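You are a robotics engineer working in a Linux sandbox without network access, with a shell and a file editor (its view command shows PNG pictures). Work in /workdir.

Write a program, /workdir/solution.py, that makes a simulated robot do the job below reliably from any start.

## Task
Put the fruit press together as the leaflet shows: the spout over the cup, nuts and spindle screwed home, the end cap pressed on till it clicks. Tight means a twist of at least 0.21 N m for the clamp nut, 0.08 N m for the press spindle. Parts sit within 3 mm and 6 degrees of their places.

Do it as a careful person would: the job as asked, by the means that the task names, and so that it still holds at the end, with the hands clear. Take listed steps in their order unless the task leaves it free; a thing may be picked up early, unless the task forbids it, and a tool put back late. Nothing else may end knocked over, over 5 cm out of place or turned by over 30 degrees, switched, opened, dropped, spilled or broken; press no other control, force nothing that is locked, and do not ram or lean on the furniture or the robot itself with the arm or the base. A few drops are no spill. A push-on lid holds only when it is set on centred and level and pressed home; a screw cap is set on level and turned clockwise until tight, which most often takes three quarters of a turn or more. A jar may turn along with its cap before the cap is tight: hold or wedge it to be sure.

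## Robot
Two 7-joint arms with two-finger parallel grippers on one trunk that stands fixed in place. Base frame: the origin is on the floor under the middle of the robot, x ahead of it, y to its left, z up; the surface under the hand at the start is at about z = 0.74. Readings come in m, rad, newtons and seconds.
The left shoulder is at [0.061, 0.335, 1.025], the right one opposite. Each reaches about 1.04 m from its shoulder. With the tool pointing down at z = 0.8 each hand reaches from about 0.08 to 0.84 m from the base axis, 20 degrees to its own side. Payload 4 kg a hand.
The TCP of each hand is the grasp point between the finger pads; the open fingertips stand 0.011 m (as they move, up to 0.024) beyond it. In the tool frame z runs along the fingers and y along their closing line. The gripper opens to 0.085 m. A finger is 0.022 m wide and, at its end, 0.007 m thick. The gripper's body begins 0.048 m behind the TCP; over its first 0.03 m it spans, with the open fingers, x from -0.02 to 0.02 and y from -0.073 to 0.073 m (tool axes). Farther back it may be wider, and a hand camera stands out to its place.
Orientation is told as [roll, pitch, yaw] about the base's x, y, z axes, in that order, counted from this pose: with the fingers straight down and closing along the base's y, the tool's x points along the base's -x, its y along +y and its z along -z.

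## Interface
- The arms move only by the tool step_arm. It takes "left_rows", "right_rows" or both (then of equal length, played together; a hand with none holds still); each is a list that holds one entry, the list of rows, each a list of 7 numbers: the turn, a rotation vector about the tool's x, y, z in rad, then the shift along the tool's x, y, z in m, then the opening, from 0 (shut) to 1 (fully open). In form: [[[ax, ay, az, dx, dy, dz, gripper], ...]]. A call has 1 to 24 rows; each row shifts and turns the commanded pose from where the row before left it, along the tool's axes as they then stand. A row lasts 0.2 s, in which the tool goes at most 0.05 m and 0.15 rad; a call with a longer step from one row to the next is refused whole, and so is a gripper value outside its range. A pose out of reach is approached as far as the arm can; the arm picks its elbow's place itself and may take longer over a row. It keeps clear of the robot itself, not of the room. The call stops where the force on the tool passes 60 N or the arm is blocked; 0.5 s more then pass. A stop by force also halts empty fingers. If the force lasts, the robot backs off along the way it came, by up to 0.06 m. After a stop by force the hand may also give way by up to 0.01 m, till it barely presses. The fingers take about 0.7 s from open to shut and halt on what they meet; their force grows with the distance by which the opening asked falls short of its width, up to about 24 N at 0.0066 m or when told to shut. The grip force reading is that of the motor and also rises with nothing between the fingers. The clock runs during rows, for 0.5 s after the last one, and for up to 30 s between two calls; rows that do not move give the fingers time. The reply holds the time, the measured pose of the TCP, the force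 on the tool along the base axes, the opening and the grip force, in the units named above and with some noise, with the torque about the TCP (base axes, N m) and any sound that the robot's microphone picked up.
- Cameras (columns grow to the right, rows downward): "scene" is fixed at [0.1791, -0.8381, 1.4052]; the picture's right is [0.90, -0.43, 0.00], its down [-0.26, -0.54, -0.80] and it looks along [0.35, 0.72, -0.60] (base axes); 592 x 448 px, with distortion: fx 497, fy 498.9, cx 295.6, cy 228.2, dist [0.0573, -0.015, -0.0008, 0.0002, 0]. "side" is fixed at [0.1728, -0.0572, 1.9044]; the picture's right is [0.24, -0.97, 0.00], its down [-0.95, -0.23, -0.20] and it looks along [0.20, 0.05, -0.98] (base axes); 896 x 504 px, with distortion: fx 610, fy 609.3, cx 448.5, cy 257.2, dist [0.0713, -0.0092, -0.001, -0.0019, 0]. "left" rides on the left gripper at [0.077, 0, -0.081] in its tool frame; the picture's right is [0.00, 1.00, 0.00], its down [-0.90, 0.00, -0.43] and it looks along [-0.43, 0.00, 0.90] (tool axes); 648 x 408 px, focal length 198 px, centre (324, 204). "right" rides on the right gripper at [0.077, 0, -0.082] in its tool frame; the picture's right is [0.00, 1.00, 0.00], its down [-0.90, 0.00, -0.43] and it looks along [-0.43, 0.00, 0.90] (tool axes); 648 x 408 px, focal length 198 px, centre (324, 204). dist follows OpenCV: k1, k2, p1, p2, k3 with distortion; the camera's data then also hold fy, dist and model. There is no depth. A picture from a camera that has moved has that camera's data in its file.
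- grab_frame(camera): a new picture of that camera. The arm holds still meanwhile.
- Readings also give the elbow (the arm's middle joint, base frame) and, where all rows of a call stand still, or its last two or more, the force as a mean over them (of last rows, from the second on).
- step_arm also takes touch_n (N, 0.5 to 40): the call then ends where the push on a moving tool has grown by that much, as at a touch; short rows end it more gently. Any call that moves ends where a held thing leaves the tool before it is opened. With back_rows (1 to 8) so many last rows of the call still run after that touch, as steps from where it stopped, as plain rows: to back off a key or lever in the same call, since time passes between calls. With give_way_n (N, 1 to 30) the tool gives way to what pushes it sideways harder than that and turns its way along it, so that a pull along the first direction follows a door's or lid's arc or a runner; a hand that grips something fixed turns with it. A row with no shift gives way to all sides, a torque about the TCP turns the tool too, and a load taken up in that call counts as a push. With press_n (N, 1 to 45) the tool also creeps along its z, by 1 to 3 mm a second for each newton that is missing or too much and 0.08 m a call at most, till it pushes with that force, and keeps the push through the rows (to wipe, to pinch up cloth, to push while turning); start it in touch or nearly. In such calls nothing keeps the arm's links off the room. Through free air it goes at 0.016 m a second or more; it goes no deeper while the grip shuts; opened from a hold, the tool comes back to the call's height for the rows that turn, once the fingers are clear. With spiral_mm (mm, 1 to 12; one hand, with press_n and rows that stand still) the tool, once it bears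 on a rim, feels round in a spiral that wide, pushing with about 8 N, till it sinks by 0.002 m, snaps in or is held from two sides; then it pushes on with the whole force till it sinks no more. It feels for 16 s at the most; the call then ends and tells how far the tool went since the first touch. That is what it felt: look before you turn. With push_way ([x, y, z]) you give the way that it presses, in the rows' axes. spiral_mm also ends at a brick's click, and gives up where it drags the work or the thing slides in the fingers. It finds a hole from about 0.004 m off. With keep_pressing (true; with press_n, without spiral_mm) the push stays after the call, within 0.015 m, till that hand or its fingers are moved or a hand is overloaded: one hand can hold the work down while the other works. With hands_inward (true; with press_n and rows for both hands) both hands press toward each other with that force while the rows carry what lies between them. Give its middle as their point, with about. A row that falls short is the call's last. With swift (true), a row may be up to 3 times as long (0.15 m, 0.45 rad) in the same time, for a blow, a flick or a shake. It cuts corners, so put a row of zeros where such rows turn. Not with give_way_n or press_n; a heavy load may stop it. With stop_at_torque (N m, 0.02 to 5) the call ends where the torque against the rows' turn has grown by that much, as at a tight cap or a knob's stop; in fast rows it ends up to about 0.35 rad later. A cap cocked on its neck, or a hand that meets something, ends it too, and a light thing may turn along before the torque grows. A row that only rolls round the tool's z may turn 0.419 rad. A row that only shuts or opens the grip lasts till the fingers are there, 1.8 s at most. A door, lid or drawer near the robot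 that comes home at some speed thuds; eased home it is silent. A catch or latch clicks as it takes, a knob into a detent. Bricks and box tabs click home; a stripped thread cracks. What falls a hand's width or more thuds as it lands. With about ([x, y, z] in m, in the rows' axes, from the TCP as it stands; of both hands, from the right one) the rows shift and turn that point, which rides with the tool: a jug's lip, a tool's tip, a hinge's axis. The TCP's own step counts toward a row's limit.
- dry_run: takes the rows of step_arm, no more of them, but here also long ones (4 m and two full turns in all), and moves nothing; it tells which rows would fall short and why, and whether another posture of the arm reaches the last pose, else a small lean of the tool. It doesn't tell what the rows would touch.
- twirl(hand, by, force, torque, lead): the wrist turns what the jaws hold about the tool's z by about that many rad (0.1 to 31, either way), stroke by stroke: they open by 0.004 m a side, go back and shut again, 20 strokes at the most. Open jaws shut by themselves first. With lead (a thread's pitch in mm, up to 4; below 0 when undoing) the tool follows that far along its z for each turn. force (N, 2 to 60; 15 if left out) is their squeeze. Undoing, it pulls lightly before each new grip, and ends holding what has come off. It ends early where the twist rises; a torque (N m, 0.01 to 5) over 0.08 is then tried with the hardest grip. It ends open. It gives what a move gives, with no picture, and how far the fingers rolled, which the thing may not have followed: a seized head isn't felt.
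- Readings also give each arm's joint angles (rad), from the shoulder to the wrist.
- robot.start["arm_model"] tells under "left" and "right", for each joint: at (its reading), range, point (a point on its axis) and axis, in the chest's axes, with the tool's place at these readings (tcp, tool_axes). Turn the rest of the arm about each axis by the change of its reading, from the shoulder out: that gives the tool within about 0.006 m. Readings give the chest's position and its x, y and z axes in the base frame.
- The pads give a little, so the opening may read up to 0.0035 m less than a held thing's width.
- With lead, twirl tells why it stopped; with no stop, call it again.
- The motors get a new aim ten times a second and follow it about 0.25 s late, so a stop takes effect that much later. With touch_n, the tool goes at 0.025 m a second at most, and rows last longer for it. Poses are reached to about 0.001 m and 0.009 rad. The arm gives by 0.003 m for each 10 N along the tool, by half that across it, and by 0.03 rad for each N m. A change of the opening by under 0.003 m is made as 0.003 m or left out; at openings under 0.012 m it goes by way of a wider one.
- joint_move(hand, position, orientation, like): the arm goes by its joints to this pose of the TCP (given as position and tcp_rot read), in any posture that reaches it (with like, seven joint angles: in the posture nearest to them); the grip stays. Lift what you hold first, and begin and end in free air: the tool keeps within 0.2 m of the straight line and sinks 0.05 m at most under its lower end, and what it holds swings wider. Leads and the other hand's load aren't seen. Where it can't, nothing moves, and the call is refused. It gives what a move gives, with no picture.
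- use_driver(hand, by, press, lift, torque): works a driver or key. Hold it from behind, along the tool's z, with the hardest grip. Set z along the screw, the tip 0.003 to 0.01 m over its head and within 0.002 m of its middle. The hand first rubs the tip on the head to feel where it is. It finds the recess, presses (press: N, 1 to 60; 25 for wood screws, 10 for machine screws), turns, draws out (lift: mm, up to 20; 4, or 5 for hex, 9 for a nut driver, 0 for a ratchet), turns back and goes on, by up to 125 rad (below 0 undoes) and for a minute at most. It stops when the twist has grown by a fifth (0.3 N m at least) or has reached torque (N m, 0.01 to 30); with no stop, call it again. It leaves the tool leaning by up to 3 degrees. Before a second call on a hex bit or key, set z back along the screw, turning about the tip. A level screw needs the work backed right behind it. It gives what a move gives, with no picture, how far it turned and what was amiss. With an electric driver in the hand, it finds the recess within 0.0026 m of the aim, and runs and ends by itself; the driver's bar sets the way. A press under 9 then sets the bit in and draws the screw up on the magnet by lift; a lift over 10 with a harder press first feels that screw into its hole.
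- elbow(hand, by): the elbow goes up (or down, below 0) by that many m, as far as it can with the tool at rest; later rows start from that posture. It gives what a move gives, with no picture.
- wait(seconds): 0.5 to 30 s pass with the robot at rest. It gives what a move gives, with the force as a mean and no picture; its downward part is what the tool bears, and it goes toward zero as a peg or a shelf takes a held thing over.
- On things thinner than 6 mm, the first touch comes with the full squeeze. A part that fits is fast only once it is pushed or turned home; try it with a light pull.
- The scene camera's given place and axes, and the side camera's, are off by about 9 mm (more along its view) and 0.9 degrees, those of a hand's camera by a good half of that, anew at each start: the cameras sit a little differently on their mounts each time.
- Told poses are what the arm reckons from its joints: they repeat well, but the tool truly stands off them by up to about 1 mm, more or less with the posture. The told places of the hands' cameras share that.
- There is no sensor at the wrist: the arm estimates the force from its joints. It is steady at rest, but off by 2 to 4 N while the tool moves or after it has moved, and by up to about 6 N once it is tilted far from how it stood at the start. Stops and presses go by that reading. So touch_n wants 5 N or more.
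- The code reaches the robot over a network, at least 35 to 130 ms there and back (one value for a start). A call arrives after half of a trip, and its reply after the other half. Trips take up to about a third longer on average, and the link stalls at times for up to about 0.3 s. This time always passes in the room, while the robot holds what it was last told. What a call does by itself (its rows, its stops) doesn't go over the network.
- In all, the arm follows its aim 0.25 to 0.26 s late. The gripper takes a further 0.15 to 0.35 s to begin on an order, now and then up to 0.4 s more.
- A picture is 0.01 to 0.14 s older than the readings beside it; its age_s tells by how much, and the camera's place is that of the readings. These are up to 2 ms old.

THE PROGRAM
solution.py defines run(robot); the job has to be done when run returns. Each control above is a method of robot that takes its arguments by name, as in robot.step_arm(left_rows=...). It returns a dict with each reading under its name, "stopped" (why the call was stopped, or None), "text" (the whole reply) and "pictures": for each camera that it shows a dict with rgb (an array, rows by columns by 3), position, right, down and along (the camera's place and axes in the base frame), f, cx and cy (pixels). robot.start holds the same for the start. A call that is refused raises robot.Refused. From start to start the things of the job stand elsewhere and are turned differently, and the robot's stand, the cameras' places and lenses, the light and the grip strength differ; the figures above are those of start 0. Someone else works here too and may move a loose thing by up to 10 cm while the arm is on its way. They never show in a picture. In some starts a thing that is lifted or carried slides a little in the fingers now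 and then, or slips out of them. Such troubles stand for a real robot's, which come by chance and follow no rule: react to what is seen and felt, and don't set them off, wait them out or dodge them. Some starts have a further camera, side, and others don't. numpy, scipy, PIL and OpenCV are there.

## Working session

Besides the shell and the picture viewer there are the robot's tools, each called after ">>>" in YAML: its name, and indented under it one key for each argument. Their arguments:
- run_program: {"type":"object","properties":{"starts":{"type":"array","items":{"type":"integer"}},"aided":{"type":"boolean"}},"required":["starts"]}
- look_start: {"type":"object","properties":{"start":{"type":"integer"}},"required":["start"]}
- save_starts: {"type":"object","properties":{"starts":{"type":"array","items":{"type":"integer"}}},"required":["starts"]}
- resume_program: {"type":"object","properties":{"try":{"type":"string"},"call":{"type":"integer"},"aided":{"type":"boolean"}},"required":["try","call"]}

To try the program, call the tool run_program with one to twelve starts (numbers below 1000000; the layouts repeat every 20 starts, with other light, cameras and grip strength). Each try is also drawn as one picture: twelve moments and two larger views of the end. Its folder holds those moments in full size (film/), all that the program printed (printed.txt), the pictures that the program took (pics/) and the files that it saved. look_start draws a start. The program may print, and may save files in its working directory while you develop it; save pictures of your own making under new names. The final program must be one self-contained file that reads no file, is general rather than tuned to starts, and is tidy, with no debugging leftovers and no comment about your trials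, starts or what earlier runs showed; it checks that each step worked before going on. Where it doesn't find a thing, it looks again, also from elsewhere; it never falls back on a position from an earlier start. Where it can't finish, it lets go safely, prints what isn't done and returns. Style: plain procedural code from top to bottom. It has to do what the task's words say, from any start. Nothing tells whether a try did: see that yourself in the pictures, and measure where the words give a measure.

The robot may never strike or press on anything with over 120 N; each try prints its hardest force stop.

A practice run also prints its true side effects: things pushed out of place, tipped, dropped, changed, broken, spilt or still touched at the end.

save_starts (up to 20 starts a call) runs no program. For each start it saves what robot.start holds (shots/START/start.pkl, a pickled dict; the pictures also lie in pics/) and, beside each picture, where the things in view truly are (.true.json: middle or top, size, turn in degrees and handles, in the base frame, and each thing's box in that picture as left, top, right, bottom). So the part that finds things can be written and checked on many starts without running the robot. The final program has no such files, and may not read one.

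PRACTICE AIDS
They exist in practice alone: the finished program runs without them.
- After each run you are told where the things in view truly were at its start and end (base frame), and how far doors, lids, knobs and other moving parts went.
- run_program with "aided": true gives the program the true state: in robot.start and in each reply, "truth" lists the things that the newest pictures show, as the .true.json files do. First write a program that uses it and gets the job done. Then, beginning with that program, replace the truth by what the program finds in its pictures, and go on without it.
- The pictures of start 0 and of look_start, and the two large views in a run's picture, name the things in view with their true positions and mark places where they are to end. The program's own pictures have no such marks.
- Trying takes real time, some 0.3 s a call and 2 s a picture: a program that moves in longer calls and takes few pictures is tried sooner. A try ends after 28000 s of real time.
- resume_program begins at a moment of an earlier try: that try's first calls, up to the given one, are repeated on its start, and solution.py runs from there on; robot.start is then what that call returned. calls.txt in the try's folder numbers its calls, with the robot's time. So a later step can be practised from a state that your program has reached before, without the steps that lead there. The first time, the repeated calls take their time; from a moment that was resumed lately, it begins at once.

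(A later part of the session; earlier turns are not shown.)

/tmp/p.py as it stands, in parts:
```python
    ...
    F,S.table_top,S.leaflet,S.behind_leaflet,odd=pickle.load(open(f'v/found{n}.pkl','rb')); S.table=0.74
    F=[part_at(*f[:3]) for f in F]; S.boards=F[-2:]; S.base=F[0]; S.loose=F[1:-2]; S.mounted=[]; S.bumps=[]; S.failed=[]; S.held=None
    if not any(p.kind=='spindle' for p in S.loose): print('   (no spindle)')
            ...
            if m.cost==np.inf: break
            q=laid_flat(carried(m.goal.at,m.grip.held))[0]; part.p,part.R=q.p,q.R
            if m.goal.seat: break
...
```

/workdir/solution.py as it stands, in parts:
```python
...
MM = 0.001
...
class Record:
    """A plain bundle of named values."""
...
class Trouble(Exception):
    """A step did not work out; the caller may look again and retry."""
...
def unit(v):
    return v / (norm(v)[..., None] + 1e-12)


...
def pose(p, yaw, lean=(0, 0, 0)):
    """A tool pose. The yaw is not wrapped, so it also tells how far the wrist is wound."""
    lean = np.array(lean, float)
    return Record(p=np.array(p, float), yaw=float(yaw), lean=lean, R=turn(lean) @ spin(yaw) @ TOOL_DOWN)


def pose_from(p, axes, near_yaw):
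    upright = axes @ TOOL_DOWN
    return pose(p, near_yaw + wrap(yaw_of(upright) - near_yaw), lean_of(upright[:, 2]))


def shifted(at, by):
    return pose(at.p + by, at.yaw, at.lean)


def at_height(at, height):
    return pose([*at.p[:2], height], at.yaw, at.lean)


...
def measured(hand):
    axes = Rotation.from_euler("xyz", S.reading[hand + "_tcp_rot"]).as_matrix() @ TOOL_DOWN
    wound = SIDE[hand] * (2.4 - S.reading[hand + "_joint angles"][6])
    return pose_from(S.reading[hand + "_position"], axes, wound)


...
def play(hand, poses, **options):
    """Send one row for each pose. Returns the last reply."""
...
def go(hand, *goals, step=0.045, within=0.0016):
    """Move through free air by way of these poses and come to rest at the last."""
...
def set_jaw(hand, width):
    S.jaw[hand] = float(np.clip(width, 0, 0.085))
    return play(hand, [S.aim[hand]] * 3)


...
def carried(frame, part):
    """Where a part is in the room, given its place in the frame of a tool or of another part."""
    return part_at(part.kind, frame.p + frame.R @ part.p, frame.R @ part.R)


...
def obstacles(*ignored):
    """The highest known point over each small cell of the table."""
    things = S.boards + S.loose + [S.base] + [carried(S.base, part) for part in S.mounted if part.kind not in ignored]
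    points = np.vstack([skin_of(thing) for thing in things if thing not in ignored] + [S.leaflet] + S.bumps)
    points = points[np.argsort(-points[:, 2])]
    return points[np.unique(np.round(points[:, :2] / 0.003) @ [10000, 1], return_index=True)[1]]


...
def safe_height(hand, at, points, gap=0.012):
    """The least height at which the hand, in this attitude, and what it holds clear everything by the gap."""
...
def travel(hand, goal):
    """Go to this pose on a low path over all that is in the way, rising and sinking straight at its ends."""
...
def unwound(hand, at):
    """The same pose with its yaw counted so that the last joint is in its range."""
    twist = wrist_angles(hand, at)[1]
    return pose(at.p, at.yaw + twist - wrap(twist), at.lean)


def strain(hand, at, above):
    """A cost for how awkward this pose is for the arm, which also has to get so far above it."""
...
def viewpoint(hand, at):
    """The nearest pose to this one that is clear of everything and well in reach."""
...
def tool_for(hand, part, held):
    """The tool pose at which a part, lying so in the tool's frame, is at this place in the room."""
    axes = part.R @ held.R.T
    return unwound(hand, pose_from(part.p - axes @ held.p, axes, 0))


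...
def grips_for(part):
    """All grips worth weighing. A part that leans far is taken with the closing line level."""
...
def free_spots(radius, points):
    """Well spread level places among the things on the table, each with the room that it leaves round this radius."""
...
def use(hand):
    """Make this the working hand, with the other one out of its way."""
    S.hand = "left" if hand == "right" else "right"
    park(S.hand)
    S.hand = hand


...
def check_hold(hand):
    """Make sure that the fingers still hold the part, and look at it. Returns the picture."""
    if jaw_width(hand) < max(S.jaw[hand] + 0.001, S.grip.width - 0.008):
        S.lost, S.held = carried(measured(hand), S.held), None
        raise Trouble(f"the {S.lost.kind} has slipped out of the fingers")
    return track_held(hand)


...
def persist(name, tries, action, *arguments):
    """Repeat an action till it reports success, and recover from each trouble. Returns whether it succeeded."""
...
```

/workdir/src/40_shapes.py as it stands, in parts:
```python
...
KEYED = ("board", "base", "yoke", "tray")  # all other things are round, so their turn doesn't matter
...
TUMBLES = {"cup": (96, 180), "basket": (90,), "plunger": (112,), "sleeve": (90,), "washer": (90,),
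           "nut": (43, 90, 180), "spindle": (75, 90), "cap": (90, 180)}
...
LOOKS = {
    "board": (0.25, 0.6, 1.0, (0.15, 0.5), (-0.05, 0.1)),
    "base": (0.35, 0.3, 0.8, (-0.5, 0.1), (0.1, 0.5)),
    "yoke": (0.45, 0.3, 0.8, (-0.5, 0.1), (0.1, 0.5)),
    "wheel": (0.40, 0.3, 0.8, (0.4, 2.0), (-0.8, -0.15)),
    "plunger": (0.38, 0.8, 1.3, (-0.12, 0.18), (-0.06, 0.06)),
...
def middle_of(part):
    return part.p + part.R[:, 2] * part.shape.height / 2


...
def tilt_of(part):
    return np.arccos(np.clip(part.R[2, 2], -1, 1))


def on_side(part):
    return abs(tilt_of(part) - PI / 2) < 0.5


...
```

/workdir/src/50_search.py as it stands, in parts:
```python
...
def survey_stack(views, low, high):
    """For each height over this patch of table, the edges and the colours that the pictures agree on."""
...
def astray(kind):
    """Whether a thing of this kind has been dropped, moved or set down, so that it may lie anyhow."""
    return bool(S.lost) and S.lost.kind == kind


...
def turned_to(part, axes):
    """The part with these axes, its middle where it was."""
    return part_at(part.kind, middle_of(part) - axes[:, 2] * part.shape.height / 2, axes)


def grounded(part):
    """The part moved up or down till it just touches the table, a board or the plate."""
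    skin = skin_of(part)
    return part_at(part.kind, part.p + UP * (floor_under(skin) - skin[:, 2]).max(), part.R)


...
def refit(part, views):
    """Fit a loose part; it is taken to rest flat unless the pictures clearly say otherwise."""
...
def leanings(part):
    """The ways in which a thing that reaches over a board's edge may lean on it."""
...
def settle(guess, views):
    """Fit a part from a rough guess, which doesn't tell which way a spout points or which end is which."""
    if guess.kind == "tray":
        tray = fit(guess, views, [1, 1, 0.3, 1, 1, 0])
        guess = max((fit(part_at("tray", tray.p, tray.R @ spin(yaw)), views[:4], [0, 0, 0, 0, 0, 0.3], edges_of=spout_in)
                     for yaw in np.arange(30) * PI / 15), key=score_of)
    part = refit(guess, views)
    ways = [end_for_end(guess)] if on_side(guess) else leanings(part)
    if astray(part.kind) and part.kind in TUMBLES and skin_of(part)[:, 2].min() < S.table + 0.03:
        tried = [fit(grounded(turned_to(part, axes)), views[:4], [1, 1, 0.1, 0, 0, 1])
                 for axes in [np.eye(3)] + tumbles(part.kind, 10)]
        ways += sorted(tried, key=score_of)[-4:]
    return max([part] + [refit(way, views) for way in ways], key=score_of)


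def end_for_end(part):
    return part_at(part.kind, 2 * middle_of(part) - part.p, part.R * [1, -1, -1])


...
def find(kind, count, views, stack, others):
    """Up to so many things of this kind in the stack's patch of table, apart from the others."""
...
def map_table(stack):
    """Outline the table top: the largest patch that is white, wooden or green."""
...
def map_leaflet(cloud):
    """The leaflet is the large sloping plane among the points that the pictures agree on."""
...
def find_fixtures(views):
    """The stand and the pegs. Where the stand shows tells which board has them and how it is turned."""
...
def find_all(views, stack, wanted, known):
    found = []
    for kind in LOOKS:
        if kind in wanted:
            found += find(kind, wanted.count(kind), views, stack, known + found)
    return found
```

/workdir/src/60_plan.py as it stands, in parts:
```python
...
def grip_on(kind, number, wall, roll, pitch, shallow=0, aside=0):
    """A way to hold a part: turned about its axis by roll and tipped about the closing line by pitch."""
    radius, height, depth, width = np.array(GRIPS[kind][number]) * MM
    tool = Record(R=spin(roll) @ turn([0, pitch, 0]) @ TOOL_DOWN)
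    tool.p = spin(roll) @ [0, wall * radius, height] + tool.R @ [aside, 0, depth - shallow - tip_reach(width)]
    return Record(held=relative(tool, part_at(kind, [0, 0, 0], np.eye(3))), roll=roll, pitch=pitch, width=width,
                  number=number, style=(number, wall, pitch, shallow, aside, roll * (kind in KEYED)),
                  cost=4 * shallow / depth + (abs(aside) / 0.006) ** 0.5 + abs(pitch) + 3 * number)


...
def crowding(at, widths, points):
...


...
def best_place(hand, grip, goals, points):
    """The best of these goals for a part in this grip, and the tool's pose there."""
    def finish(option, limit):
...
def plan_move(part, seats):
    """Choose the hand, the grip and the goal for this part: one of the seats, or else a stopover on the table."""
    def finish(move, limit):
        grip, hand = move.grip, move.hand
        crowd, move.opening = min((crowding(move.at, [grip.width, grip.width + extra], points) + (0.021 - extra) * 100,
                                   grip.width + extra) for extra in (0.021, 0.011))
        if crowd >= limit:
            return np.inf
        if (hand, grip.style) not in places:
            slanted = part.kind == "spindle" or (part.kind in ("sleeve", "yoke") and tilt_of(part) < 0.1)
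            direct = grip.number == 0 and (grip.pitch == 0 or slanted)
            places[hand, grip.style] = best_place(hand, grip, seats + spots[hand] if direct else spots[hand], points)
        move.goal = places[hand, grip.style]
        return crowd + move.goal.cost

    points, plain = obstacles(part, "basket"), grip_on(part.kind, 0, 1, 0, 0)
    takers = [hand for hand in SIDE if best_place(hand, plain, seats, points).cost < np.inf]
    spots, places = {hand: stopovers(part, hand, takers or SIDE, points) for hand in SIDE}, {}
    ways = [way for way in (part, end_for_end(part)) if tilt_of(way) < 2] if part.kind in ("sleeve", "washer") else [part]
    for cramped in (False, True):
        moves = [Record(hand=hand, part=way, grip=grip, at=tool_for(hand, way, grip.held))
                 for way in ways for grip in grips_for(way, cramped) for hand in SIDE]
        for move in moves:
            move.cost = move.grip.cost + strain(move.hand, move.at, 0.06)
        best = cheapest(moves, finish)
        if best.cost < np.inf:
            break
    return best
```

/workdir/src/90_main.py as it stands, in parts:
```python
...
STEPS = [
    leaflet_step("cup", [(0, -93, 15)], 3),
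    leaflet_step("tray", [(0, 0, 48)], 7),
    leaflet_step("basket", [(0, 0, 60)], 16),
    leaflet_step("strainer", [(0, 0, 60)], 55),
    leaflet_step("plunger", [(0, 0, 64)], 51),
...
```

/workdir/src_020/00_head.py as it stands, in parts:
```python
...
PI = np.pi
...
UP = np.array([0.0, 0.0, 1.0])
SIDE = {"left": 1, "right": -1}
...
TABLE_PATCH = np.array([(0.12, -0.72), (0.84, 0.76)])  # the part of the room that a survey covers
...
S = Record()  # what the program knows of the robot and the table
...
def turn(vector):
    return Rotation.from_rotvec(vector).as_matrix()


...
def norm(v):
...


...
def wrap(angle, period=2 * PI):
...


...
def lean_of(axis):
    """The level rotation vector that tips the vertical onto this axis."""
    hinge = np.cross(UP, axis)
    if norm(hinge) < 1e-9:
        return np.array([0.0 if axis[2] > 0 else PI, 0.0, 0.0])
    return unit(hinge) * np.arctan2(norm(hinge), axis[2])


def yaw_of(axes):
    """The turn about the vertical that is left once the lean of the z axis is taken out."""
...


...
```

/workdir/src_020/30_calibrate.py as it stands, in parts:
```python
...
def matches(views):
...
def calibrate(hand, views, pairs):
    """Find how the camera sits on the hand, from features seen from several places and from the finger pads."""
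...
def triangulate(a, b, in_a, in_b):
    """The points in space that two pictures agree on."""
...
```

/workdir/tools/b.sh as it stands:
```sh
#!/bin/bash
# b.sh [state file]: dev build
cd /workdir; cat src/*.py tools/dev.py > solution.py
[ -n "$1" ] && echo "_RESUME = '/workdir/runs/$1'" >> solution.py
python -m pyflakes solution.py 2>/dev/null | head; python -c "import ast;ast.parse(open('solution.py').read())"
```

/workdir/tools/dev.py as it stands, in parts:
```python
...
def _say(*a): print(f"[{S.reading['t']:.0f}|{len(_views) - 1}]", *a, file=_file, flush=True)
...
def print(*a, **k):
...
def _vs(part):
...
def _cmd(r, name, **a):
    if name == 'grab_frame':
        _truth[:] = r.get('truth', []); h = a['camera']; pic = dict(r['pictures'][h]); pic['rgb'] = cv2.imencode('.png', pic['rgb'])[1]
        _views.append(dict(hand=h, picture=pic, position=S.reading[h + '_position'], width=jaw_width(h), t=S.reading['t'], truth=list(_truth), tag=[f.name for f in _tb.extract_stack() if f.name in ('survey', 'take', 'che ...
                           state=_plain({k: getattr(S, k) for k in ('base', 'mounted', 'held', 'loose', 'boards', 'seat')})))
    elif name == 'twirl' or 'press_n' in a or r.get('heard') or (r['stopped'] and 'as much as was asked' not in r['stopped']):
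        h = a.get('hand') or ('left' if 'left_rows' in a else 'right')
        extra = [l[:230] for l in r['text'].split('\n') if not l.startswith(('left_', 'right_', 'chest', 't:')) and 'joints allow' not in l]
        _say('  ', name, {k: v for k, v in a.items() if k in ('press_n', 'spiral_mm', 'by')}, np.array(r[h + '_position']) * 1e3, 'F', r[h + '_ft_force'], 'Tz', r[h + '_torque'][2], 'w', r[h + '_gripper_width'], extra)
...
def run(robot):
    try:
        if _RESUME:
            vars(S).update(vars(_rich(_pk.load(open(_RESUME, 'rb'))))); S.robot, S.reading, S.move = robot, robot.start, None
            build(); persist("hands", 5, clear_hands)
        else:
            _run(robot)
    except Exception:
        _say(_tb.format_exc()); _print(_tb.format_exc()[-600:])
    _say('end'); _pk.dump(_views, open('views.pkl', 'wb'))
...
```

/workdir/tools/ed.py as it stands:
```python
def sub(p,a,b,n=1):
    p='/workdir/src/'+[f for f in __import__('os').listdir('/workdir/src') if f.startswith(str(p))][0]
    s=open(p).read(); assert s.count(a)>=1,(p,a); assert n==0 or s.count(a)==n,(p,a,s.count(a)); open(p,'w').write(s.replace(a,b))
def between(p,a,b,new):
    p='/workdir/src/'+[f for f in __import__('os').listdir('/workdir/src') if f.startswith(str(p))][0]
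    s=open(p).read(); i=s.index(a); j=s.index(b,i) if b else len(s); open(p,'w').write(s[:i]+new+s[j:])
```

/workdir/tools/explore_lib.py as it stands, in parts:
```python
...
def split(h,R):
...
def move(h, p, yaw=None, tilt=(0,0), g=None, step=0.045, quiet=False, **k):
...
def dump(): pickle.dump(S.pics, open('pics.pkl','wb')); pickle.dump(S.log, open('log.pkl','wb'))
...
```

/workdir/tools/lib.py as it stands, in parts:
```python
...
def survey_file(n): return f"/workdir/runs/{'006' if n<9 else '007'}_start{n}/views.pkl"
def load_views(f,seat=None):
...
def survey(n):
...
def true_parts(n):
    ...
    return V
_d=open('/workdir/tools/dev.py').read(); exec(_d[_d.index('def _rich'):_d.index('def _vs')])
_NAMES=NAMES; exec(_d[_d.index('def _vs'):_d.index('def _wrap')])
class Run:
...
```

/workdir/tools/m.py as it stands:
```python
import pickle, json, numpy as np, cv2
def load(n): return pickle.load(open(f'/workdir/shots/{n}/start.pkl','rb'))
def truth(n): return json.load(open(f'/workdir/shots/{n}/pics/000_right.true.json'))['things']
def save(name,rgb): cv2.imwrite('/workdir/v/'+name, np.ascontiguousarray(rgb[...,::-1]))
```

```bash
cd /workdir && export OMP_NUM_THREADS=1 OPENBLAS_NUM_THREADS=1 && cat > /tmp/s.py <<'E'
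exec(open('/workdir/tools/lib.py').read())
ALL=[s.kind for s in STEPS]
for n in map(int,sys.argv[1:]):
    t0=time.time(); S.base=S.lost=None; S.fixtures=[]; S.boards=[]
    if os.environ.get('CAL'):
        V=load_views(survey_file(n)); cloud=[]
        for h in SIDE:
            W=[v for v in V if v.hand==h]; pairs=matches(W); calibrate(h,W,pairs); cloud+=[triangulate(*p) for p in pairs]
        pickle.dump((S.seat,np.vstack(cloud)),open(f'v/cal_{n}.pkl','wb'))
    V=survey(n); T=true_parts(n); st=survey_stack(V,*TABLE_PATCH)
    map_table(st); map_leaflet(S.cloud); S.boards=find('board',2,V,st,[]); S.base=find('base',1,V,st,[])[0]; S.fixtures=find_fixtures(V); F=[S.base]+find_all(V,st,ALL,[S.base]); s=f'{n} {time.time()-t0:.0f}s:'; worst=0
    for p in T:
        c=[q for q in F if q.kind==p.kind]; q=min(c,key=lambda q:norm(middle_of(q)-p.mid)) if c else None
        if q is None: s+=f' {p.kind}/{p.tilt} NONE;'; continue
        d=norm(middle_of(q)-p.mid)*1e3; dt=np.degrees(tilt_of(q))-p.tilt; dy=np.degrees(wrap(yaw_of(q.R)-yaw_of(p.R),PI if p.kind=='yoke' else 2*PI)) if p.kind in('base','yoke','tray') else 0
        if d>2.8 or abs(dt)>4 or abs(dy)>2.5 or q.score<1.2*LOOKS[q.kind][0]: s+=f' {p.kind}/{p.tilt} d{d:.1f} t{dt:.0f} y{dy:.0f} s{q.score:.2f};'
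    print(s,flush=True)
    pickle.dump(([(q.kind,q.p,q.R,q.score) for q in F+S.fixtures+S.boards],S.table_top,S.leaflet,S.behind_leaflet,None),open(f'v/found{n}.pkl','wb'))
E
sed -i 's/S.loose=F\[1:-2\]/S.loose=F[1:-5]; S.fixtures=F[-5:-2]/; s/q=laid_flat(carried(m.goal.at,m.grip.held))\[0\]/q=laid_flat(carried(m.goal.at,m.grip.held),[tilt_of(m.goal.part)])[0]/' /tmp/p.py
export CAL=1; (python /tmp/s.py 0 1 2 3 4 5 6 7 8 9 > /tmp/o1 2>&1 &  python /tmp/s.py 10 11 12 13 14 15 16 17 18 19 > /tmp/o2 2>&1; wait); cat /tmp/o1 /tmp/o2
```

```text
0 37s: tray/9 d3.1 t-0 y-0 s0.49;
1 35s:
2 33s: spindle/90 d1.2 t-0 y0 s0.18;
3 35s: spindle/90 d0.2 t-0 y0 s0.23;
4 39s: tray/10 d3.4 t-1 y-2 s0.44; spindle/90 d1.6 t-0 y0 s0.18;
5 40s:
6 38s: spindle/90 d1.5 t-0 y0 s0.21;
7 37s: spindle/90 d0.8 t-0 y0 s0.20;
8 37s:
9 38s: spindle/90 d1.2 t-0 y0 s0.20;
10 35s:
11 36s: tray/8 d2.8 t0 y0 s0.48; spindle/90 d0.4 t-0 y0 s0.17;
12 35s: nut/0 d3.6 t43 y0 s0.45;
13 37s: spindle/90 d1.0 t-0 y0 s0.22;
14 39s: spindle/90 d0.9 t-0 y0 s0.19;
15 39s: sleeve/90 d1.2 t-0 y0 s0.39;
16 36s: tray/8 d3.2 t0 y-1 s0.49;
17 37s:
18 40s: spindle/90 d1.0 t-0 y0 s0.18;
19 34s: tray/0 d3.2 t0 y-1 s0.47; basket/0 d3.5 t0 y0 s0.57; nut/13 d2.1 t-13 y0 s0.48;
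```

```bash
cd /workdir && export OMP_NUM_THREADS=1 OPENBLAS_NUM_THREADS=1 && python - <<'E'
exec(open('tools/ed.py').read())
sub(50,'''    ways = [end_for_end(guess)] if on_side(guess) else leanings(part)
''','''    ways = [end_for_end(guess)] if on_side(guess) else leanings(part)
    if 0.3 < tilt_of(part) < 1 and part.kind not in KEYED:
        ways.append(grounded(turned_to(part, np.eye(3))))
''')
E
cat > /tmp/t.py <<'E'
exec(open('/workdir/tools/lib.py').read())
import itertools as it
for name in sys.argv[1:]:
    R=Run(name); R.seat=pickle.load(open(f'v/true_seat_{name}.pkl','rb')); out=[]
    for tag,g in it.groupby(range(len(R.L)),key=lambda i:R.L[i]['tag']):
        g=list(g)
        if tag!=['attempt'] or len(g) not in (2,4): continue
        V=[R[i] for i in g]; c=np.mean([v.p for v in V],0)
        part=min([p for p in S.loose if p.kind==STEPS[len(S.mounted)].kind],key=lambda p:norm((p.p-c)[:2]),default=None)
        if part is None or part.kind not in TUMBLES or part.p[2]>0.8: continue
        S.lost=None; a=settle(part,V); S.lost=part; t0=time.time(); b=settle(part,V); t=time.time()-t0
        u=refit(grounded(turned_to(part,turn([PI,0,0]))),V) if part.kind in('nut','cap','cup') else None
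        if a.score<0.2: continue
        T=_vs(b).split(' T')[-1]
        if u or abs(np.degrees(tilt_of(b))-int(T))>4 or abs(np.degrees(tilt_of(a))-int(T))>4: out.append(f"{part.kind}/{T} {np.degrees(tilt_of(a)):.0f}:{a.score:.2f} {np.degrees(tilt_of(b)):.0f}:{b.score:.2f}"+(f" ({np.degrees(tilt_of(u)):.0f}:{u.score:.2f})" if u else ''))
    print(name,' | '.join(out),f'{t:.1f}s',flush=True)
E
(python /tmp/t.py 020_start24 020_start22 020_start27 020_start20 018_start8 > /tmp/o1 2>&1 &  python /tmp/t.py 018_start1 019_start0 019_start3 019_start5 019_start6 > /tmp/o2 2>&1; wait); cat /tmp/o1 /tmp/o2
```

```text
020_start24 cup/0 0:0.62 0:0.62 (167:0.49) | nut/0 0:0.59 0:0.59 (176:0.39) | nut/0 0:0.58 0:0.58 (175:0.38) | cap/0 0:0.49 0:0.49 (179:0.39) 0.1s
020_start22 cup/0 0:0.58 0:0.58 (167:0.47) | nut/0 0:0.67 0:0.67 (178:0.43) | nut/0 0:0.61 0:0.61 (178:0.42) | cap/0 0:0.24 90:0.24 (180:0.17) | cap/0 0:0.57 0:0.57 (180:0.33) 0.1s
020_start27 cup/0 0:0.66 0:0.66 (180:0.39) 0.1s
020_start20 cup/0 0:0.61 0:0.61 (172:0.43) | nut/0 0:0.57 0:0.57 (157:0.33) | nut/12 15:0.51 15:0.51 (170:0.29) | cap/0 0:0.59 0:0.59 (180:0.43) 0.1s
018_start8 cup/0 0:0.62 0:0.62 (172:0.48) 0.5s
018_start1 cup/0 0:0.61 0:0.61 (180:0.46) | nut/0 0:0.58 0:0.58 (180:0.30) | nut/0 0:0.49 0:0.49 (151:0.35) | nut/0 0:0.58 0:0.58 (180:0.33) | cap/0 0:0.59 0:0.59 (180:0.41) 0.1s
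019_start0 cup/0 0:0.60 0:0.60 (172:0.42) | nut/0 0:0.53 0:0.53 (180:0.28) | nut/12 12:0.53 12:0.53 (170:0.31) | cap/0 0:0.54 0:0.54 (180:0.41) 0.1s
019_start3 cup/0 0:0.63 0:0.63 (180:0.42) | nut/0 0:0.61 0:0.61 (167:0.35) | nut/0 0:0.58 0:0.58 (180:0.30) | cap/0 0:0.61 0:0.61 (180:0.48) 0.1s
019_start5 cup/0 0:0.67 0:0.67 (180:0.42) | nut/0 0:0.59 0:0.59 (173:0.40) | nut/0 0:0.59 0:0.59 (174:0.39) | cap/0 0:0.62 0:0.62 (178:0.48) 0.1s
019_start6 cup/0 0:0.62 0:0.62 (180:0.40) | nut/0 0:0.63 0:0.63 (180:0.38) | nut/45 43:0.57 43:0.58 (180:0.32) | cap/0 0:0.38 0:0.38 (167:0.26) | cap/0 0:0.56 0:0.56 (180:0.42) 0.1s
```

```bash
cd /workdir && export OMP_NUM_THREADS=1 OPENBLAS_NUM_THREADS=1 && python /tmp/s.py 12 && (python /tmp/p.py 0 1 2 3 4 5 6 7 8 9 > /tmp/o1 2>&1 &  python /tmp/p.py 10 11 12 13 14 15 16 17 18 19 > /tmp/o2 2>&1; wait); cat /tmp/o1 /tmp/o2 | sed 's/RELAY\[[^]]*\]/R/g'
```

```text
12 31s:
0: washer/54 l R c12.0 lean39/0 st0,15,0,0 o21; 15s
1: washer/36 r R c13.4 lean9/1 st0,-45,0,-7 o21; nut/0 r R c10.0 lean17/17 st0,-17,0,0 o21; 11s
2: yoke/0 l c4.8 lean0/0 st0,0,0,-25 o11; spindle/90 l c16.9 lean45/45 st0,-45,6,-7 o21; 20s
3: tray/12 l R c10.8 lean12/0 st0,0,0,0 o21; spindle/90 r R c25.4 lean0/0 st1,90,0,0 o21; spindle/90 r c10.1 lean45/45 st0,45,0,0 o21; 77s
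4: spindle/90 r R c27.6 lean15/15 st1,-105,0,7 o21; spindle/90 r c11.9 lean30/60 st0,-60,0,-4 o21; 63s
5: yoke/0 r c4.6 lean17/17 st0,17,0,25 o21; washer/53 l c5.7 lean53/0 st0,0,0,0 o21; spindle/90 r c15.5 lean15/75 st0,75,0,4 o11; wheel/19 r R c9.3 lean19/0 st0,0,0,0 o21; 64s
6: washer/46 l R c16.0 lean14/16 st0,-60,2,-7 o21; nut/43 l c3.4 lean43/0 st0,0,0,0 o21; spindle/90 l c10.3 lean45/45 st0,45,0,0 o21; cap/0 l c3.8 lean0/0 st0,0,0,0 o21; 44s
7: spindle/90 r c19.8 lean30/60 st0,-60,6,-7 o21; 14s
8: 9s
9: washer/0 r c2.7 lean0/0 st0,0,0,0 o21; spindle/90 r R c30.6 lean0/0 st1,90,0,-7 o11; spindle/90 r c10.1 lean30/60 st0,60,0,4 o21; 58s
10: yoke/0 r c2.8 lean0/0 st0,0,0,-25 o21; 8s
11: spindle/90 r R c29.4 lean15/15 st1,-105,0,7 o21; spindle/90 r c10.1 lean30/60 st0,60,0,4 o21; 46s
12: spindle/90 l c10.3 lean45/45 st0,-45,0,0 o21; wheel/0 r R c13.2 lean17/17 st0,-17,3,0 o21; 50s
13: nut/33 r c3.2 lean33/0 st0,0,0,0 o21; spindle/90 l R c30.2 lean15/15 st2,-75,0,0 o21; spindle/90 l c13.0 lean15/75 st0,-75,0,-4 o21; 54s
14: yoke/0 r c3.5 lean0/0 st0,0,0,-25 o21; spindle/90 l c14.2 lean45/45 st0,45,2,4 o21; wheel/0 r R c8.8 lean0/0 st0,0,0,0 o21; cap/0 r R c8.3 lean0/0 st0,0,0,0 o21; 30s
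15: sleeve/90 r R c16.7 lean45/33 st0,45,0,-4 o21; 50s
16: 8s
17: spindle/90 l c10.3 lean45/45 st0,-45,0,0 o21; 43s
18: spindle/90 l R c28.7 lean15/15 st1,-105,0,7 o21; spindle/90 r c10.1 lean30/60 st0,60,0,4 o21; 57s
19: yoke/0 l c10.3 lean45/45 st0,-45,0,-7 o21; washer/0 r R c8.4 lean0/0 st0,0,0,0 o21; washer/0 r R c8.8 lean0/0 st0,0,0,0 o21; nut/0 l c4.1 lean0/0 st0,0,6,0 o21; spindle/0 l c3.6 lean17/17 st0,17,3,0 o21; 32s
```

```bash
cd /workdir && export OMP_NUM_THREADS=1 OPENBLAS_NUM_THREADS=1 && python - <<'E'
exec(open('tools/ed.py').read())
sub('00',"return Rotation.from_rotvec(vector).as_matrix()","return cv2.Rodrigues(np.array(vector, float))[0]")
sub('00',"hinge = np.cross(UP, axis)","hinge = np.array([-axis[1], axis[0], 0])")
sub(60,"cost=4 * shallow / depth + (abs","cost=4 * shallow / depth + 8 * (shallow >= depth) + (abs")
between(60,"    def finish(move, limit):","    points, plain =",'''    def finish(move, limit):
        grip, hand = move.grip, move.hand
        slanted = part.kind == "spindle" or (part.kind in ("sleeve", "yoke") and tilt_of(part) < 0.1)
        goals = seats * (grip.number == 0 and (grip.pitch == 0 or slanted)) + spots[hand]
        known = places.get((hand, grip.style))
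        limit -= known.cost if known else min([goal.cost for goal in goals], default=np.inf)
        if limit <= 0:
            return np.inf
        crowd, move.opening = min((crowding(move.at, [grip.width, grip.width + extra], points) + (0.021 - extra) * 100,
                                   grip.width + extra) for extra in (0.021, 0.011))
        if crowd >= limit:
            return np.inf
        move.goal = places[hand, grip.style] = known or best_place(hand, grip, goals, points)
        return crowd + move.goal.cost

''')
sub(60,"        if limit <= 0:","        if not limit > 0:")
E
python -m cProfile -s tottime /tmp/p.py 3 2>&1 | head -22 | cut -c1-150
```

```text
         2774295 function calls (2758078 primitive calls) in 3.608 seconds

   Ordered by: internal time

   ncalls  tottime  percall  cumtime  percall filename:lineno(function)
   226666    0.909    0.000    0.909    0.000 {method 'reduce' of 'numpy.ufunc' objects}
      811    0.391    0.000    1.217    0.002 <string>:951(rise_needed)
    74871    0.276    0.000    0.276    0.000 {Rodrigues}
    98029    0.233    0.000    0.383    0.000 _linalg.py:2623(norm)
       40    0.156    0.004    0.382    0.010 <string>:1156(room_at)
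    12286    0.130    0.000    0.523    0.000 <string>:1005(wrist_angles)
    25383    0.089    0.000    0.364    0.000 <string>:93(pose)
      160    0.062    0.000    0.062    0.000 {convexHull}
   157360    0.061    0.000    0.061    0.000 {built-in method numpy.array}
    98029    0.058    0.000    0.449    0.000 <string>:62(norm)
    28775    0.053    0.000    0.185    0.000 <string>:66(unit)
    78052    0.046    0.000    0.046    0.000 {pointPolygonTest}
    88/85    0.042    0.000    0.044    0.001 {built-in method _imp.create_dynamic}
    24572    0.040    0.000    0.040    0.000 <string>:1001(wrist_offset)
      871    0.038    0.000    0.116    0.000 <string>:766(floor_under)
    74871    0.036    0.000    0.340    0.000 <string>:54(turn)
      488    0.035    0.000    0.035    0.000 {built-in method marshal.loads}
```

```bash
cd /workdir && export OMP_NUM_THREADS=1 OPENBLAS_NUM_THREADS=1 && python /tmp/p.py 3 2>&1 | tail -8
```

```text
Traceback (most recent call last):
  File "/tmp/p.py", line 15, in <module>
    m=plan_move(part,open_seats(step))
  File "<string>", line 1221, in plan_move
  File "<string>", line 1110, in cheapest
  File "<string>", line 1200, in finish
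TypeError: can't multiply sequence by non-int of type 'numpy.bool'
```

```bash
cd /workdir && export OMP_NUM_THREADS=1 OPENBLAS_NUM_THREADS=1 && python - <<'E'
exec(open('tools/ed.py').read())
sub(60,"goals = seats * (grip.number == 0 and (grip.pitch == 0 or slanted)) + spots[hand]","goals = seats + spots[hand] if grip.number == 0 and (grip.pitch == 0 or slanted) else spots[hand]")
E
(python /tmp/p.py 0 1 2 3 4 5 6 7 8 9 > /tmp/o1 2>&1 &  python /tmp/p.py 10 11 12 13 14 15 16 17 18 19 > /tmp/o2 2>&1; wait); cat /tmp/o1 /tmp/o2 | sed 's/RELAY\[[^]]*\]/R/g' | grep -oE "^[0-9]+:|(spindle|yoke)[^;]*;|[0-9]+s$|.*Error.*" | tr '\n' ' ' | sed 's/s \([0-9]*:\)/s\n\1/g'
```

```text
0: 6s
1: 6s
2: yoke/0 l c4.8 lean0/0 st0,0,0,-25 o11; spindle/90 l c24.9 lean45/45 st0,-45,6,-7 o21; 8s
3: spindle/90 r R c25.4 lean0/0 st1,90,0,0 o21; spindle/90 r c10.1 lean45/45 st0,45,0,0 o21; 32s
4: spindle/90 r R c27.6 lean15/15 st1,-105,0,7 o21; spindle/90 r c11.9 lean30/60 st0,-60,0,-4 o21; 23s
5: yoke/0 r c4.6 lean17/17 st0,17,0,25 o21; spindle/90 r c15.5 lean15/75 st0,75,0,4 o11; 20s
6: spindle/90 l c10.3 lean45/45 st0,45,0,0 o21; 21s
7: spindle/90 r c27.8 lean30/60 st0,-60,6,-7 o21; 6s
8: 5s
9: spindle/90 r R c30.6 lean0/0 st1,90,0,-7 o11; spindle/90 r c10.1 lean30/60 st0,60,0,4 o21; 29s
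10: yoke/0 r c2.8 lean0/0 st0,0,0,-25 o21; 5s
11: spindle/90 r R c29.4 lean15/15 st1,-105,0,7 o21; spindle/90 r c10.1 lean30/60 st0,60,0,4 o21; 20s
12: spindle/90 l c10.3 lean45/45 st0,-45,0,0 o21; 25s
13: spindle/90 l R c30.2 lean15/15 st2,-75,0,0 o21; spindle/90 l c13.0 lean15/75 st0,-75,0,-4 o21; 19s
14: yoke/0 r c3.5 lean0/0 st0,0,0,-25 o21; spindle/90 l c14.2 lean45/45 st0,45,2,4 o21; 8s
15: 28s
16: 5s
17: spindle/90 l c10.3 lean45/45 st0,-45,0,0 o21; 19s
18: spindle/90 l R c28.7 lean15/15 st1,-105,0,7 o21; spindle/90 r c10.1 lean30/60 st0,60,0,4 o21; 27s
19: yoke/0 l c10.3 lean45/45 st0,-45,0,-7 o21; spindle/0 l c3.6 lean17/17 st0,17,3,0 o21; 15s 
```

```bash
cd /workdir && cat > tools/lab.py <<'E'


# ---- drop lab
class _Done(Exception): pass
_act, _rng = [None], np.random.default_rng(1)
_line_up, _set_down, _choose = line_up, set_down, choose_move
def _dropped(hand):
    S.lost, S.held = carried(measured(hand), S.held), None
    S.troubled = True
def _tip_out(hand, lean_for):
    pts = obstacles(); best = None
    for room, spot in free_spots(0.04, pts)[:8]:
        for yaw in np.arange(12) * PI / 6:
            for sign in (1, -1):
                at = pose(spot + 0.02 * UP, yaw); at = unwound(hand, pose_from(at.p, at.R @ turn([0, sign * lean_for, 0]), yaw))
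                tilt = tilt_of(carried(at, S.held)); at = at_height(at, safe_height(hand, at, pts, 0.003))
                c = strain(hand, at, 0.06) + 100 * (at.p[2] - spot[2]) - 10 * tilt - 50 * room
                if c < np.inf and (best is None or c < best[0]): best = c, at
    travel(hand, best[1]); _say('LAB release', _vs(carried(measured(hand), S.held))); set_jaw(hand, S.grip.width + 0.015); _dropped(hand)
def line_up(hand, goal):
    a = _act[0]
    if a is None: return _line_up(hand, goal)
    _say('LAB in hand', _vs(carried(check_hold(hand), S.held)), '->', a)
    if a in ('side', 'over'):
        _tip_out(hand, 1.25)
        if a == 'over': _act[0] = 'over2'; raise Trouble('lab side')
    elif a == 'fall':
        at = S.aim[hand]; top = at_height(at, at.p[2] + 0.09); go(hand, top)
        way = unit((np.array([0.45, -0.2 if at.p[1] < 0.1 else 0.35, 0]) - at.p) * [1, 1, 0])
        play(hand, [shifted(top, way * 0.01)]); S.jaw[hand] = min(0.085, S.grip.width + 0.03)
        play(hand, [shifted(top, way * (0.01 + 0.03 * k) + UP * 0.015 * k) for k in range(1, 5)]); _dropped(hand)
    elif a == 'end':
        S.troubled = True
    else:
        at = pose(S.base.p + S.base.R @ np.array(a) * MM, goal.at.yaw); travel(hand, viewpoint(hand, at)); set_jaw(hand, S.grip.width + 0.015); _dropped(hand)
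    raise _Done
def choose_move(part, step):
    if _act[0] != 'over2' or tilt_of(part) < 1.2: return _choose(part, step)
    pts = obstacles(part); ms = [Record(hand=h, part=part, grip=g, at=tool_for(h, part, g.held), opening=g.width + 0.02) for g in grips_for(part, False) for h in SIDE if abs(abs(g.pitch) - PI / 2) < 0.01 and g.style[3:5] == (0, 0)]
    m = min(ms, key=lambda m: strain(m.hand, m.at, 0.06) + crowding(m.at, [m.opening], pts)); m.goal = Record(seat=None, at=m.at); use(m.hand); return m
def set_down(hand, goal):
    if _act[0] != 'over2' or abs(S.grip.pitch) < 1.5: return _set_down(hand, goal)
    _tip_out(hand, 1.2); raise _Done
def _lab():
    for kind, a in _LAB:
        same = sorted((p for p in S.loose if p.kind == kind), key=tilt_of)
        for p in same[0 if astray(kind) else 1:]:
            if not (astray(kind) and norm(p.p - S.lost.p) < 0.02): p.kind = 'spare'
        step = next(s for s in STEPS if s.kind == kind); _act[0] = a; _say('## LAB', kind, a)
        try:
            persist(kind, 7, attempt, step); _say('## LAB FAILED', kind, a)
        except _Done:
            pass
def build(): _lab()
E
cat > tools/l.sh <<'E'
#!/bin/bash
cd /workdir; tools/b.sh $2; cat tools/lab.py >> solution.py; echo "_LAB = $1" >> solution.py
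E
chmod +x tools/l.sh
python - <<'E'
s=open('/workdir/tools/dev.py').read()
s=s.replace("S.robot, S.reading, S.move = robot, robot.start, None\n","S.robot, S.reading, S.move = robot, robot.start, None\n            if not hasattr(S, 'fixtures'): S.fixtures = [p for p in S.loose if p.kind == 'stand']; S.loose = [p for p in S.loose if p.kind != 'stand']\n")
s=s.replace("'loose', 'boards', 'seat')","'loose', 'boards', 'seat', 'fixtures', 'lost')")
open('/workdir/tools/dev.py','w').write(s)
E
tools/l.sh "[('cap','side'),('cap','over'),('cap','fall'),('cap','end'),('nut','side'),('nut','over'),('nut','fall'),('nut','end'),('cup','side'),('cup','over'),('cup','fall'),('cup','end'),('plunger','side'),('plunger','end')]"
```

```text
(no output)
```

>>> run_program:
  starts: [28,36]
  aided: true

```text
start 28: the program ran to its end; ended at 1318 s after 715 calls; force stops 0; side effects: fp cup is still touched; picture: runs/021_start28/film.png
truly, at the start (base frame, m): press base middle [0.458, 0.091, 0.837], turned -87.0 degrees; juice cup middle [0.488, -0.292, 0.768], turned 90.0 degrees; juice tray middle [0.547, 0.442, 0.764], turned -20.0 degrees; press basket middle [0.566, 0.269, 0.776], turned 102.0 degrees; strainer disc middle [0.356, 0.343, 0.76], turned -176.0 degrees; plunger middle [0.38, 0.477, 0.785], turned -88.0 degrees; yoke bar middle [0.56, -0.19, 0.758], turned -90.0 degrees; hand wheel middle [0.315, -0.259, 0.756], turned 46.0 degrees; spacer sleeve middle [0.305, -0.013, 0.77], turned -75.0 degrees; thick washer middle [0.469, -0.398, 0.744], turned -12.0 degrees; spacer sleeve middle [0.441, -0.216, 0.78], turned 0.0 degrees; thick washer middle [0.462, -0.139, 0.754], turned 162.0 degrees; press spindle middle [0.488, -0.215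, 0.787], turned 90.0 degrees; end cap middle [0.506, -0.154, 0.759], turned 99.0 degrees; clamp nut middle [0.389, -0.108, 0.759], turned -166.0 degrees; clamp nut middle [0.316, 0.05, 0.749], turned -114.0 degrees
truly, at the end (base frame, m): press base middle [0.458, 0.091, 0.837], turned -87.0 degrees; juice cup middle [0.451, -0.286, 0.783], turned 77.0 degrees; juice tray middle [0.547, 0.442, 0.764], turned -20.0 degrees; press basket middle [0.566, 0.269, 0.776], turned 102.0 degrees; strainer disc middle [0.356, 0.343, 0.76], turned -176.0 degrees; plunger middle [0.38, 0.477, 0.785], turned -88.0 degrees; yoke bar middle [0.56, -0.19, 0.758], turned -90.0 degrees; hand wheel middle [0.315, -0.259, 0.756], turned 46.0 degrees; spacer sleeve middle [0.305, -0.013, 0.77], turned -75.0 degrees; thick washer middle [0.469, -0.398, 0.744], turned -12.0 degrees; spacer sleeve middle [0.441, -0.216, 0.78], turned 0.0 degrees; thick washer middle [0.462, -0.139, 0.754], turned 162.0 degrees; press spindle middle [0.488, -0.215, 0.787], turned 90.0 degrees; end cap middle [0.406, -0.165, 0.759], turned 12.0 degrees; clamp nut middle [0.389, -0.108, 0.759], turned -166.0 degrees; clamp nut middle [0.45, 0.435, 0.759], turned 69.0 degrees
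cap: the left arm fell short of its goal
cap: the left arm fell short of its goal
cap: the left arm fell short of its goal
cap: the left arm fell short of its goal
solution.py:1202: RuntimeWarning: invalid value encountered in scalar subtract
  limit -= known.cost if known else min([goal.cost for goal in goals], default=np.inf)
cap: no way to take the cap was found
cap: no way to take the cap was found
cap: no way to take the cap was found
cap: no way to take the cap was found
cap: no way to take the cap was found
cap: no way to take the cap was found
cap: no way to take the cap was found
cap: no way to take the cap was found
cap: no way to take the cap was found
cap: no way to take the cap was found
cap: no way to take the cap was found
cap: no way to take the cap was found
nut: lab side
nut: the left arm fell short of its goal
nut: the left arm fell short of its goal
nut: the left arm fell short of its goal
cup: lab side
 1706, in persist
    if action(*arguments):
       ~~~~~~^^^^^^^^^^^^
  File "solution.py", line 1779, in g
    r = f(*a, **k)
  File "solution.py", line 1661, in attempt
    at = line_up(hand, goal)
  File "solution.py", line 1857, in line_up
    at = pose(S.base.p + S.base.R @ np.array(a) * MM, goal.at.yaw); travel(hand, viewpoint(hand, at)); set_jaw(hand, S.grip.width + 0.015); _dropped(hand)
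                         ~~~~~~~~~^~~~~~~~~~~~~
numpy._core._exceptions._UFuncNoLoopError: ufunc 'matmul' did not contain a loop with signature matching types (dtype('float64'), dtype('<U5')) -> None

start 36: the program ran to its end; ended at 394 s after 385 calls; force stops 0; side effects: fp cap is still touched; picture: runs/021_start36/film.png
truly, at the start (base frame, m): press base middle [0.412, 0.083, 0.837], turned -87.0 degrees; juice cup middle [0.418, -0.291, 0.768], turned -28.0 degrees; juice tray middle [0.513, 0.525, 0.761], turned 36.0 degrees; press basket middle [0.485, 0.307, 0.777], turned -35.0 degrees; strainer disc middle [0.274, 0.291, 0.76], turned 116.0 degrees; plunger middle [0.304, 0.454, 0.785], turned 90.0 degrees; yoke bar middle [0.51, -0.19, 0.758], turned -90.0 degrees; hand wheel middle [0.325, -0.291, 0.756], turned -9.0 degrees; spacer sleeve middle [0.369, -0.055, 0.78], turned -11.0 degrees; thick washer middle [0.236, -0.286, 0.744], turned -37.0 degrees; spacer sleeve middle [0.443, -0.175, 0.78], turned -98.0 degrees; thick washer middle [0.352, -0.166, 0.754], turned -74.0 degrees; press spindle middle [0.438, -0.215, 0.787], turned 90.0 degrees; end cap middle [0.358, -0.212, 0.759], turned 90.0 degrees; clamp nut middle [0.27, 0.096, 0.749], turned 171.0 degrees; clamp nut middle [0.229, -0.004, 0.749], turned 87.0 degrees
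truly, at the end (base frame, m): press base middle [0.412, 0.083, 0.837], turned -87.0 degrees; juice cup middle [0.418, -0.291, 0.768], turned -28.0 degrees; juice tray middle [0.513, 0.525, 0.761], turned 36.0 degrees; press basket middle [0.485, 0.307, 0.777], turned -35.0 degrees; strainer disc middle [0.274, 0.291, 0.76], turned 116.0 degrees; plunger middle [0.304, 0.454, 0.785], turned 90.0 degrees; yoke bar middle [0.51, -0.19, 0.758], turned -90.0 degrees; hand wheel middle [0.325, -0.291, 0.756], turned -9.0 degrees; spacer sleeve middle [0.369, -0.055, 0.78], turned -11.0 degrees; thick washer middle [0.236, -0.286, 0.744], turned -37.0 degrees; spacer sleeve middle [0.443, -0.175, 0.78], turned -98.0 degrees; thick washer middle [0.352, -0.166, 0.754], turned -74.0 degrees; press spindle middle [0.438, -0.215, 0.787], turned 90.0 degrees; end cap middle [0.341, -0.132, 0.792], turned 135.0 degrees; clamp nut middle [0.27, 0.096, 0.749], turned 171.0 degrees; clamp nut middle [0.229, -0.004, 0.749], turned 87.0 degrees
arm fell short of its goal
nut: the left arm fell short of its goal
nut: the left arm fell short of its goal
nut: the left arm fell short of its goal
nut: the left arm fell short of its goal
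nut: the left arm fell short of its goal
nut: the left arm fell short of its goal
nut: the left arm fell short of its goal
nut: the left arm fell short of its goal
cup: the left arm fell short of its goal
cup: the left arm fell short of its goal
cup: the left arm fell short of its goal
cup: the left arm fell short of its goal
cup: the left arm fell short of its goal
cup: the left arm fell short of its goal
cup: the left arm fell short of its goal
cup: the left arm fell short of its goal
cup: the left arm fell short of its goal
cup: the left arm fell short of its goal
cup: the left arm fell short of its goal
cup: the left arm fell short of its goal
cup: the left arm fell short of its goal
cup: the left arm fell short of its goal
cup: the left arm fell short of its goal
cup: the left arm fell short of its goal
cup: the left arm fell short of its goal
cup: the left arm fell short of its goal
cup: the left arm fell short of its goal
cup: the left arm fell short of its goal
cup: the left arm fell short of its goal
cup: the left arm fell short of its goal
cup: the left arm fell short of its goal
cup: the left arm fell short of its goal
cup: the left arm fell short of its goal
cup: the left arm fell short of its goal
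cup: the left arm fell short of its goal
cup: the left arm fell short of its goal
plunger: the left arm fell short of its goal
plunger: the left arm fell short of its goal
plunger: the left arm fell short of its goal
plunger: the left arm fell short of its goal
plunger: the left arm fell short of its goal
plunger: the left arm fell short of its goal
plunger: the left arm fell short of its goal
plunger: the left arm fell short of its goal
plunger: the left arm fell short of its goal
plunger: the left arm fell short of its goal
plunger: the left arm fell short of its goal
plunger: the left arm fell short of its goal
plunger: the left arm fell short of its goal
plunger: the left arm fell short of its goal
hands: the left arm fell short of its goal
hands: the left arm fell short of its goal
hands: the left arm fell short of its goal
hands: the left arm fell short of its goal
hands: the left arm fell short of its goal
The hands could not be taken clear.
Not done: cup, tray, basket, strainer, plunger, sleeve, sleeve, yoke, washer, washer, nut, nut, spindle, wheel, cap
```

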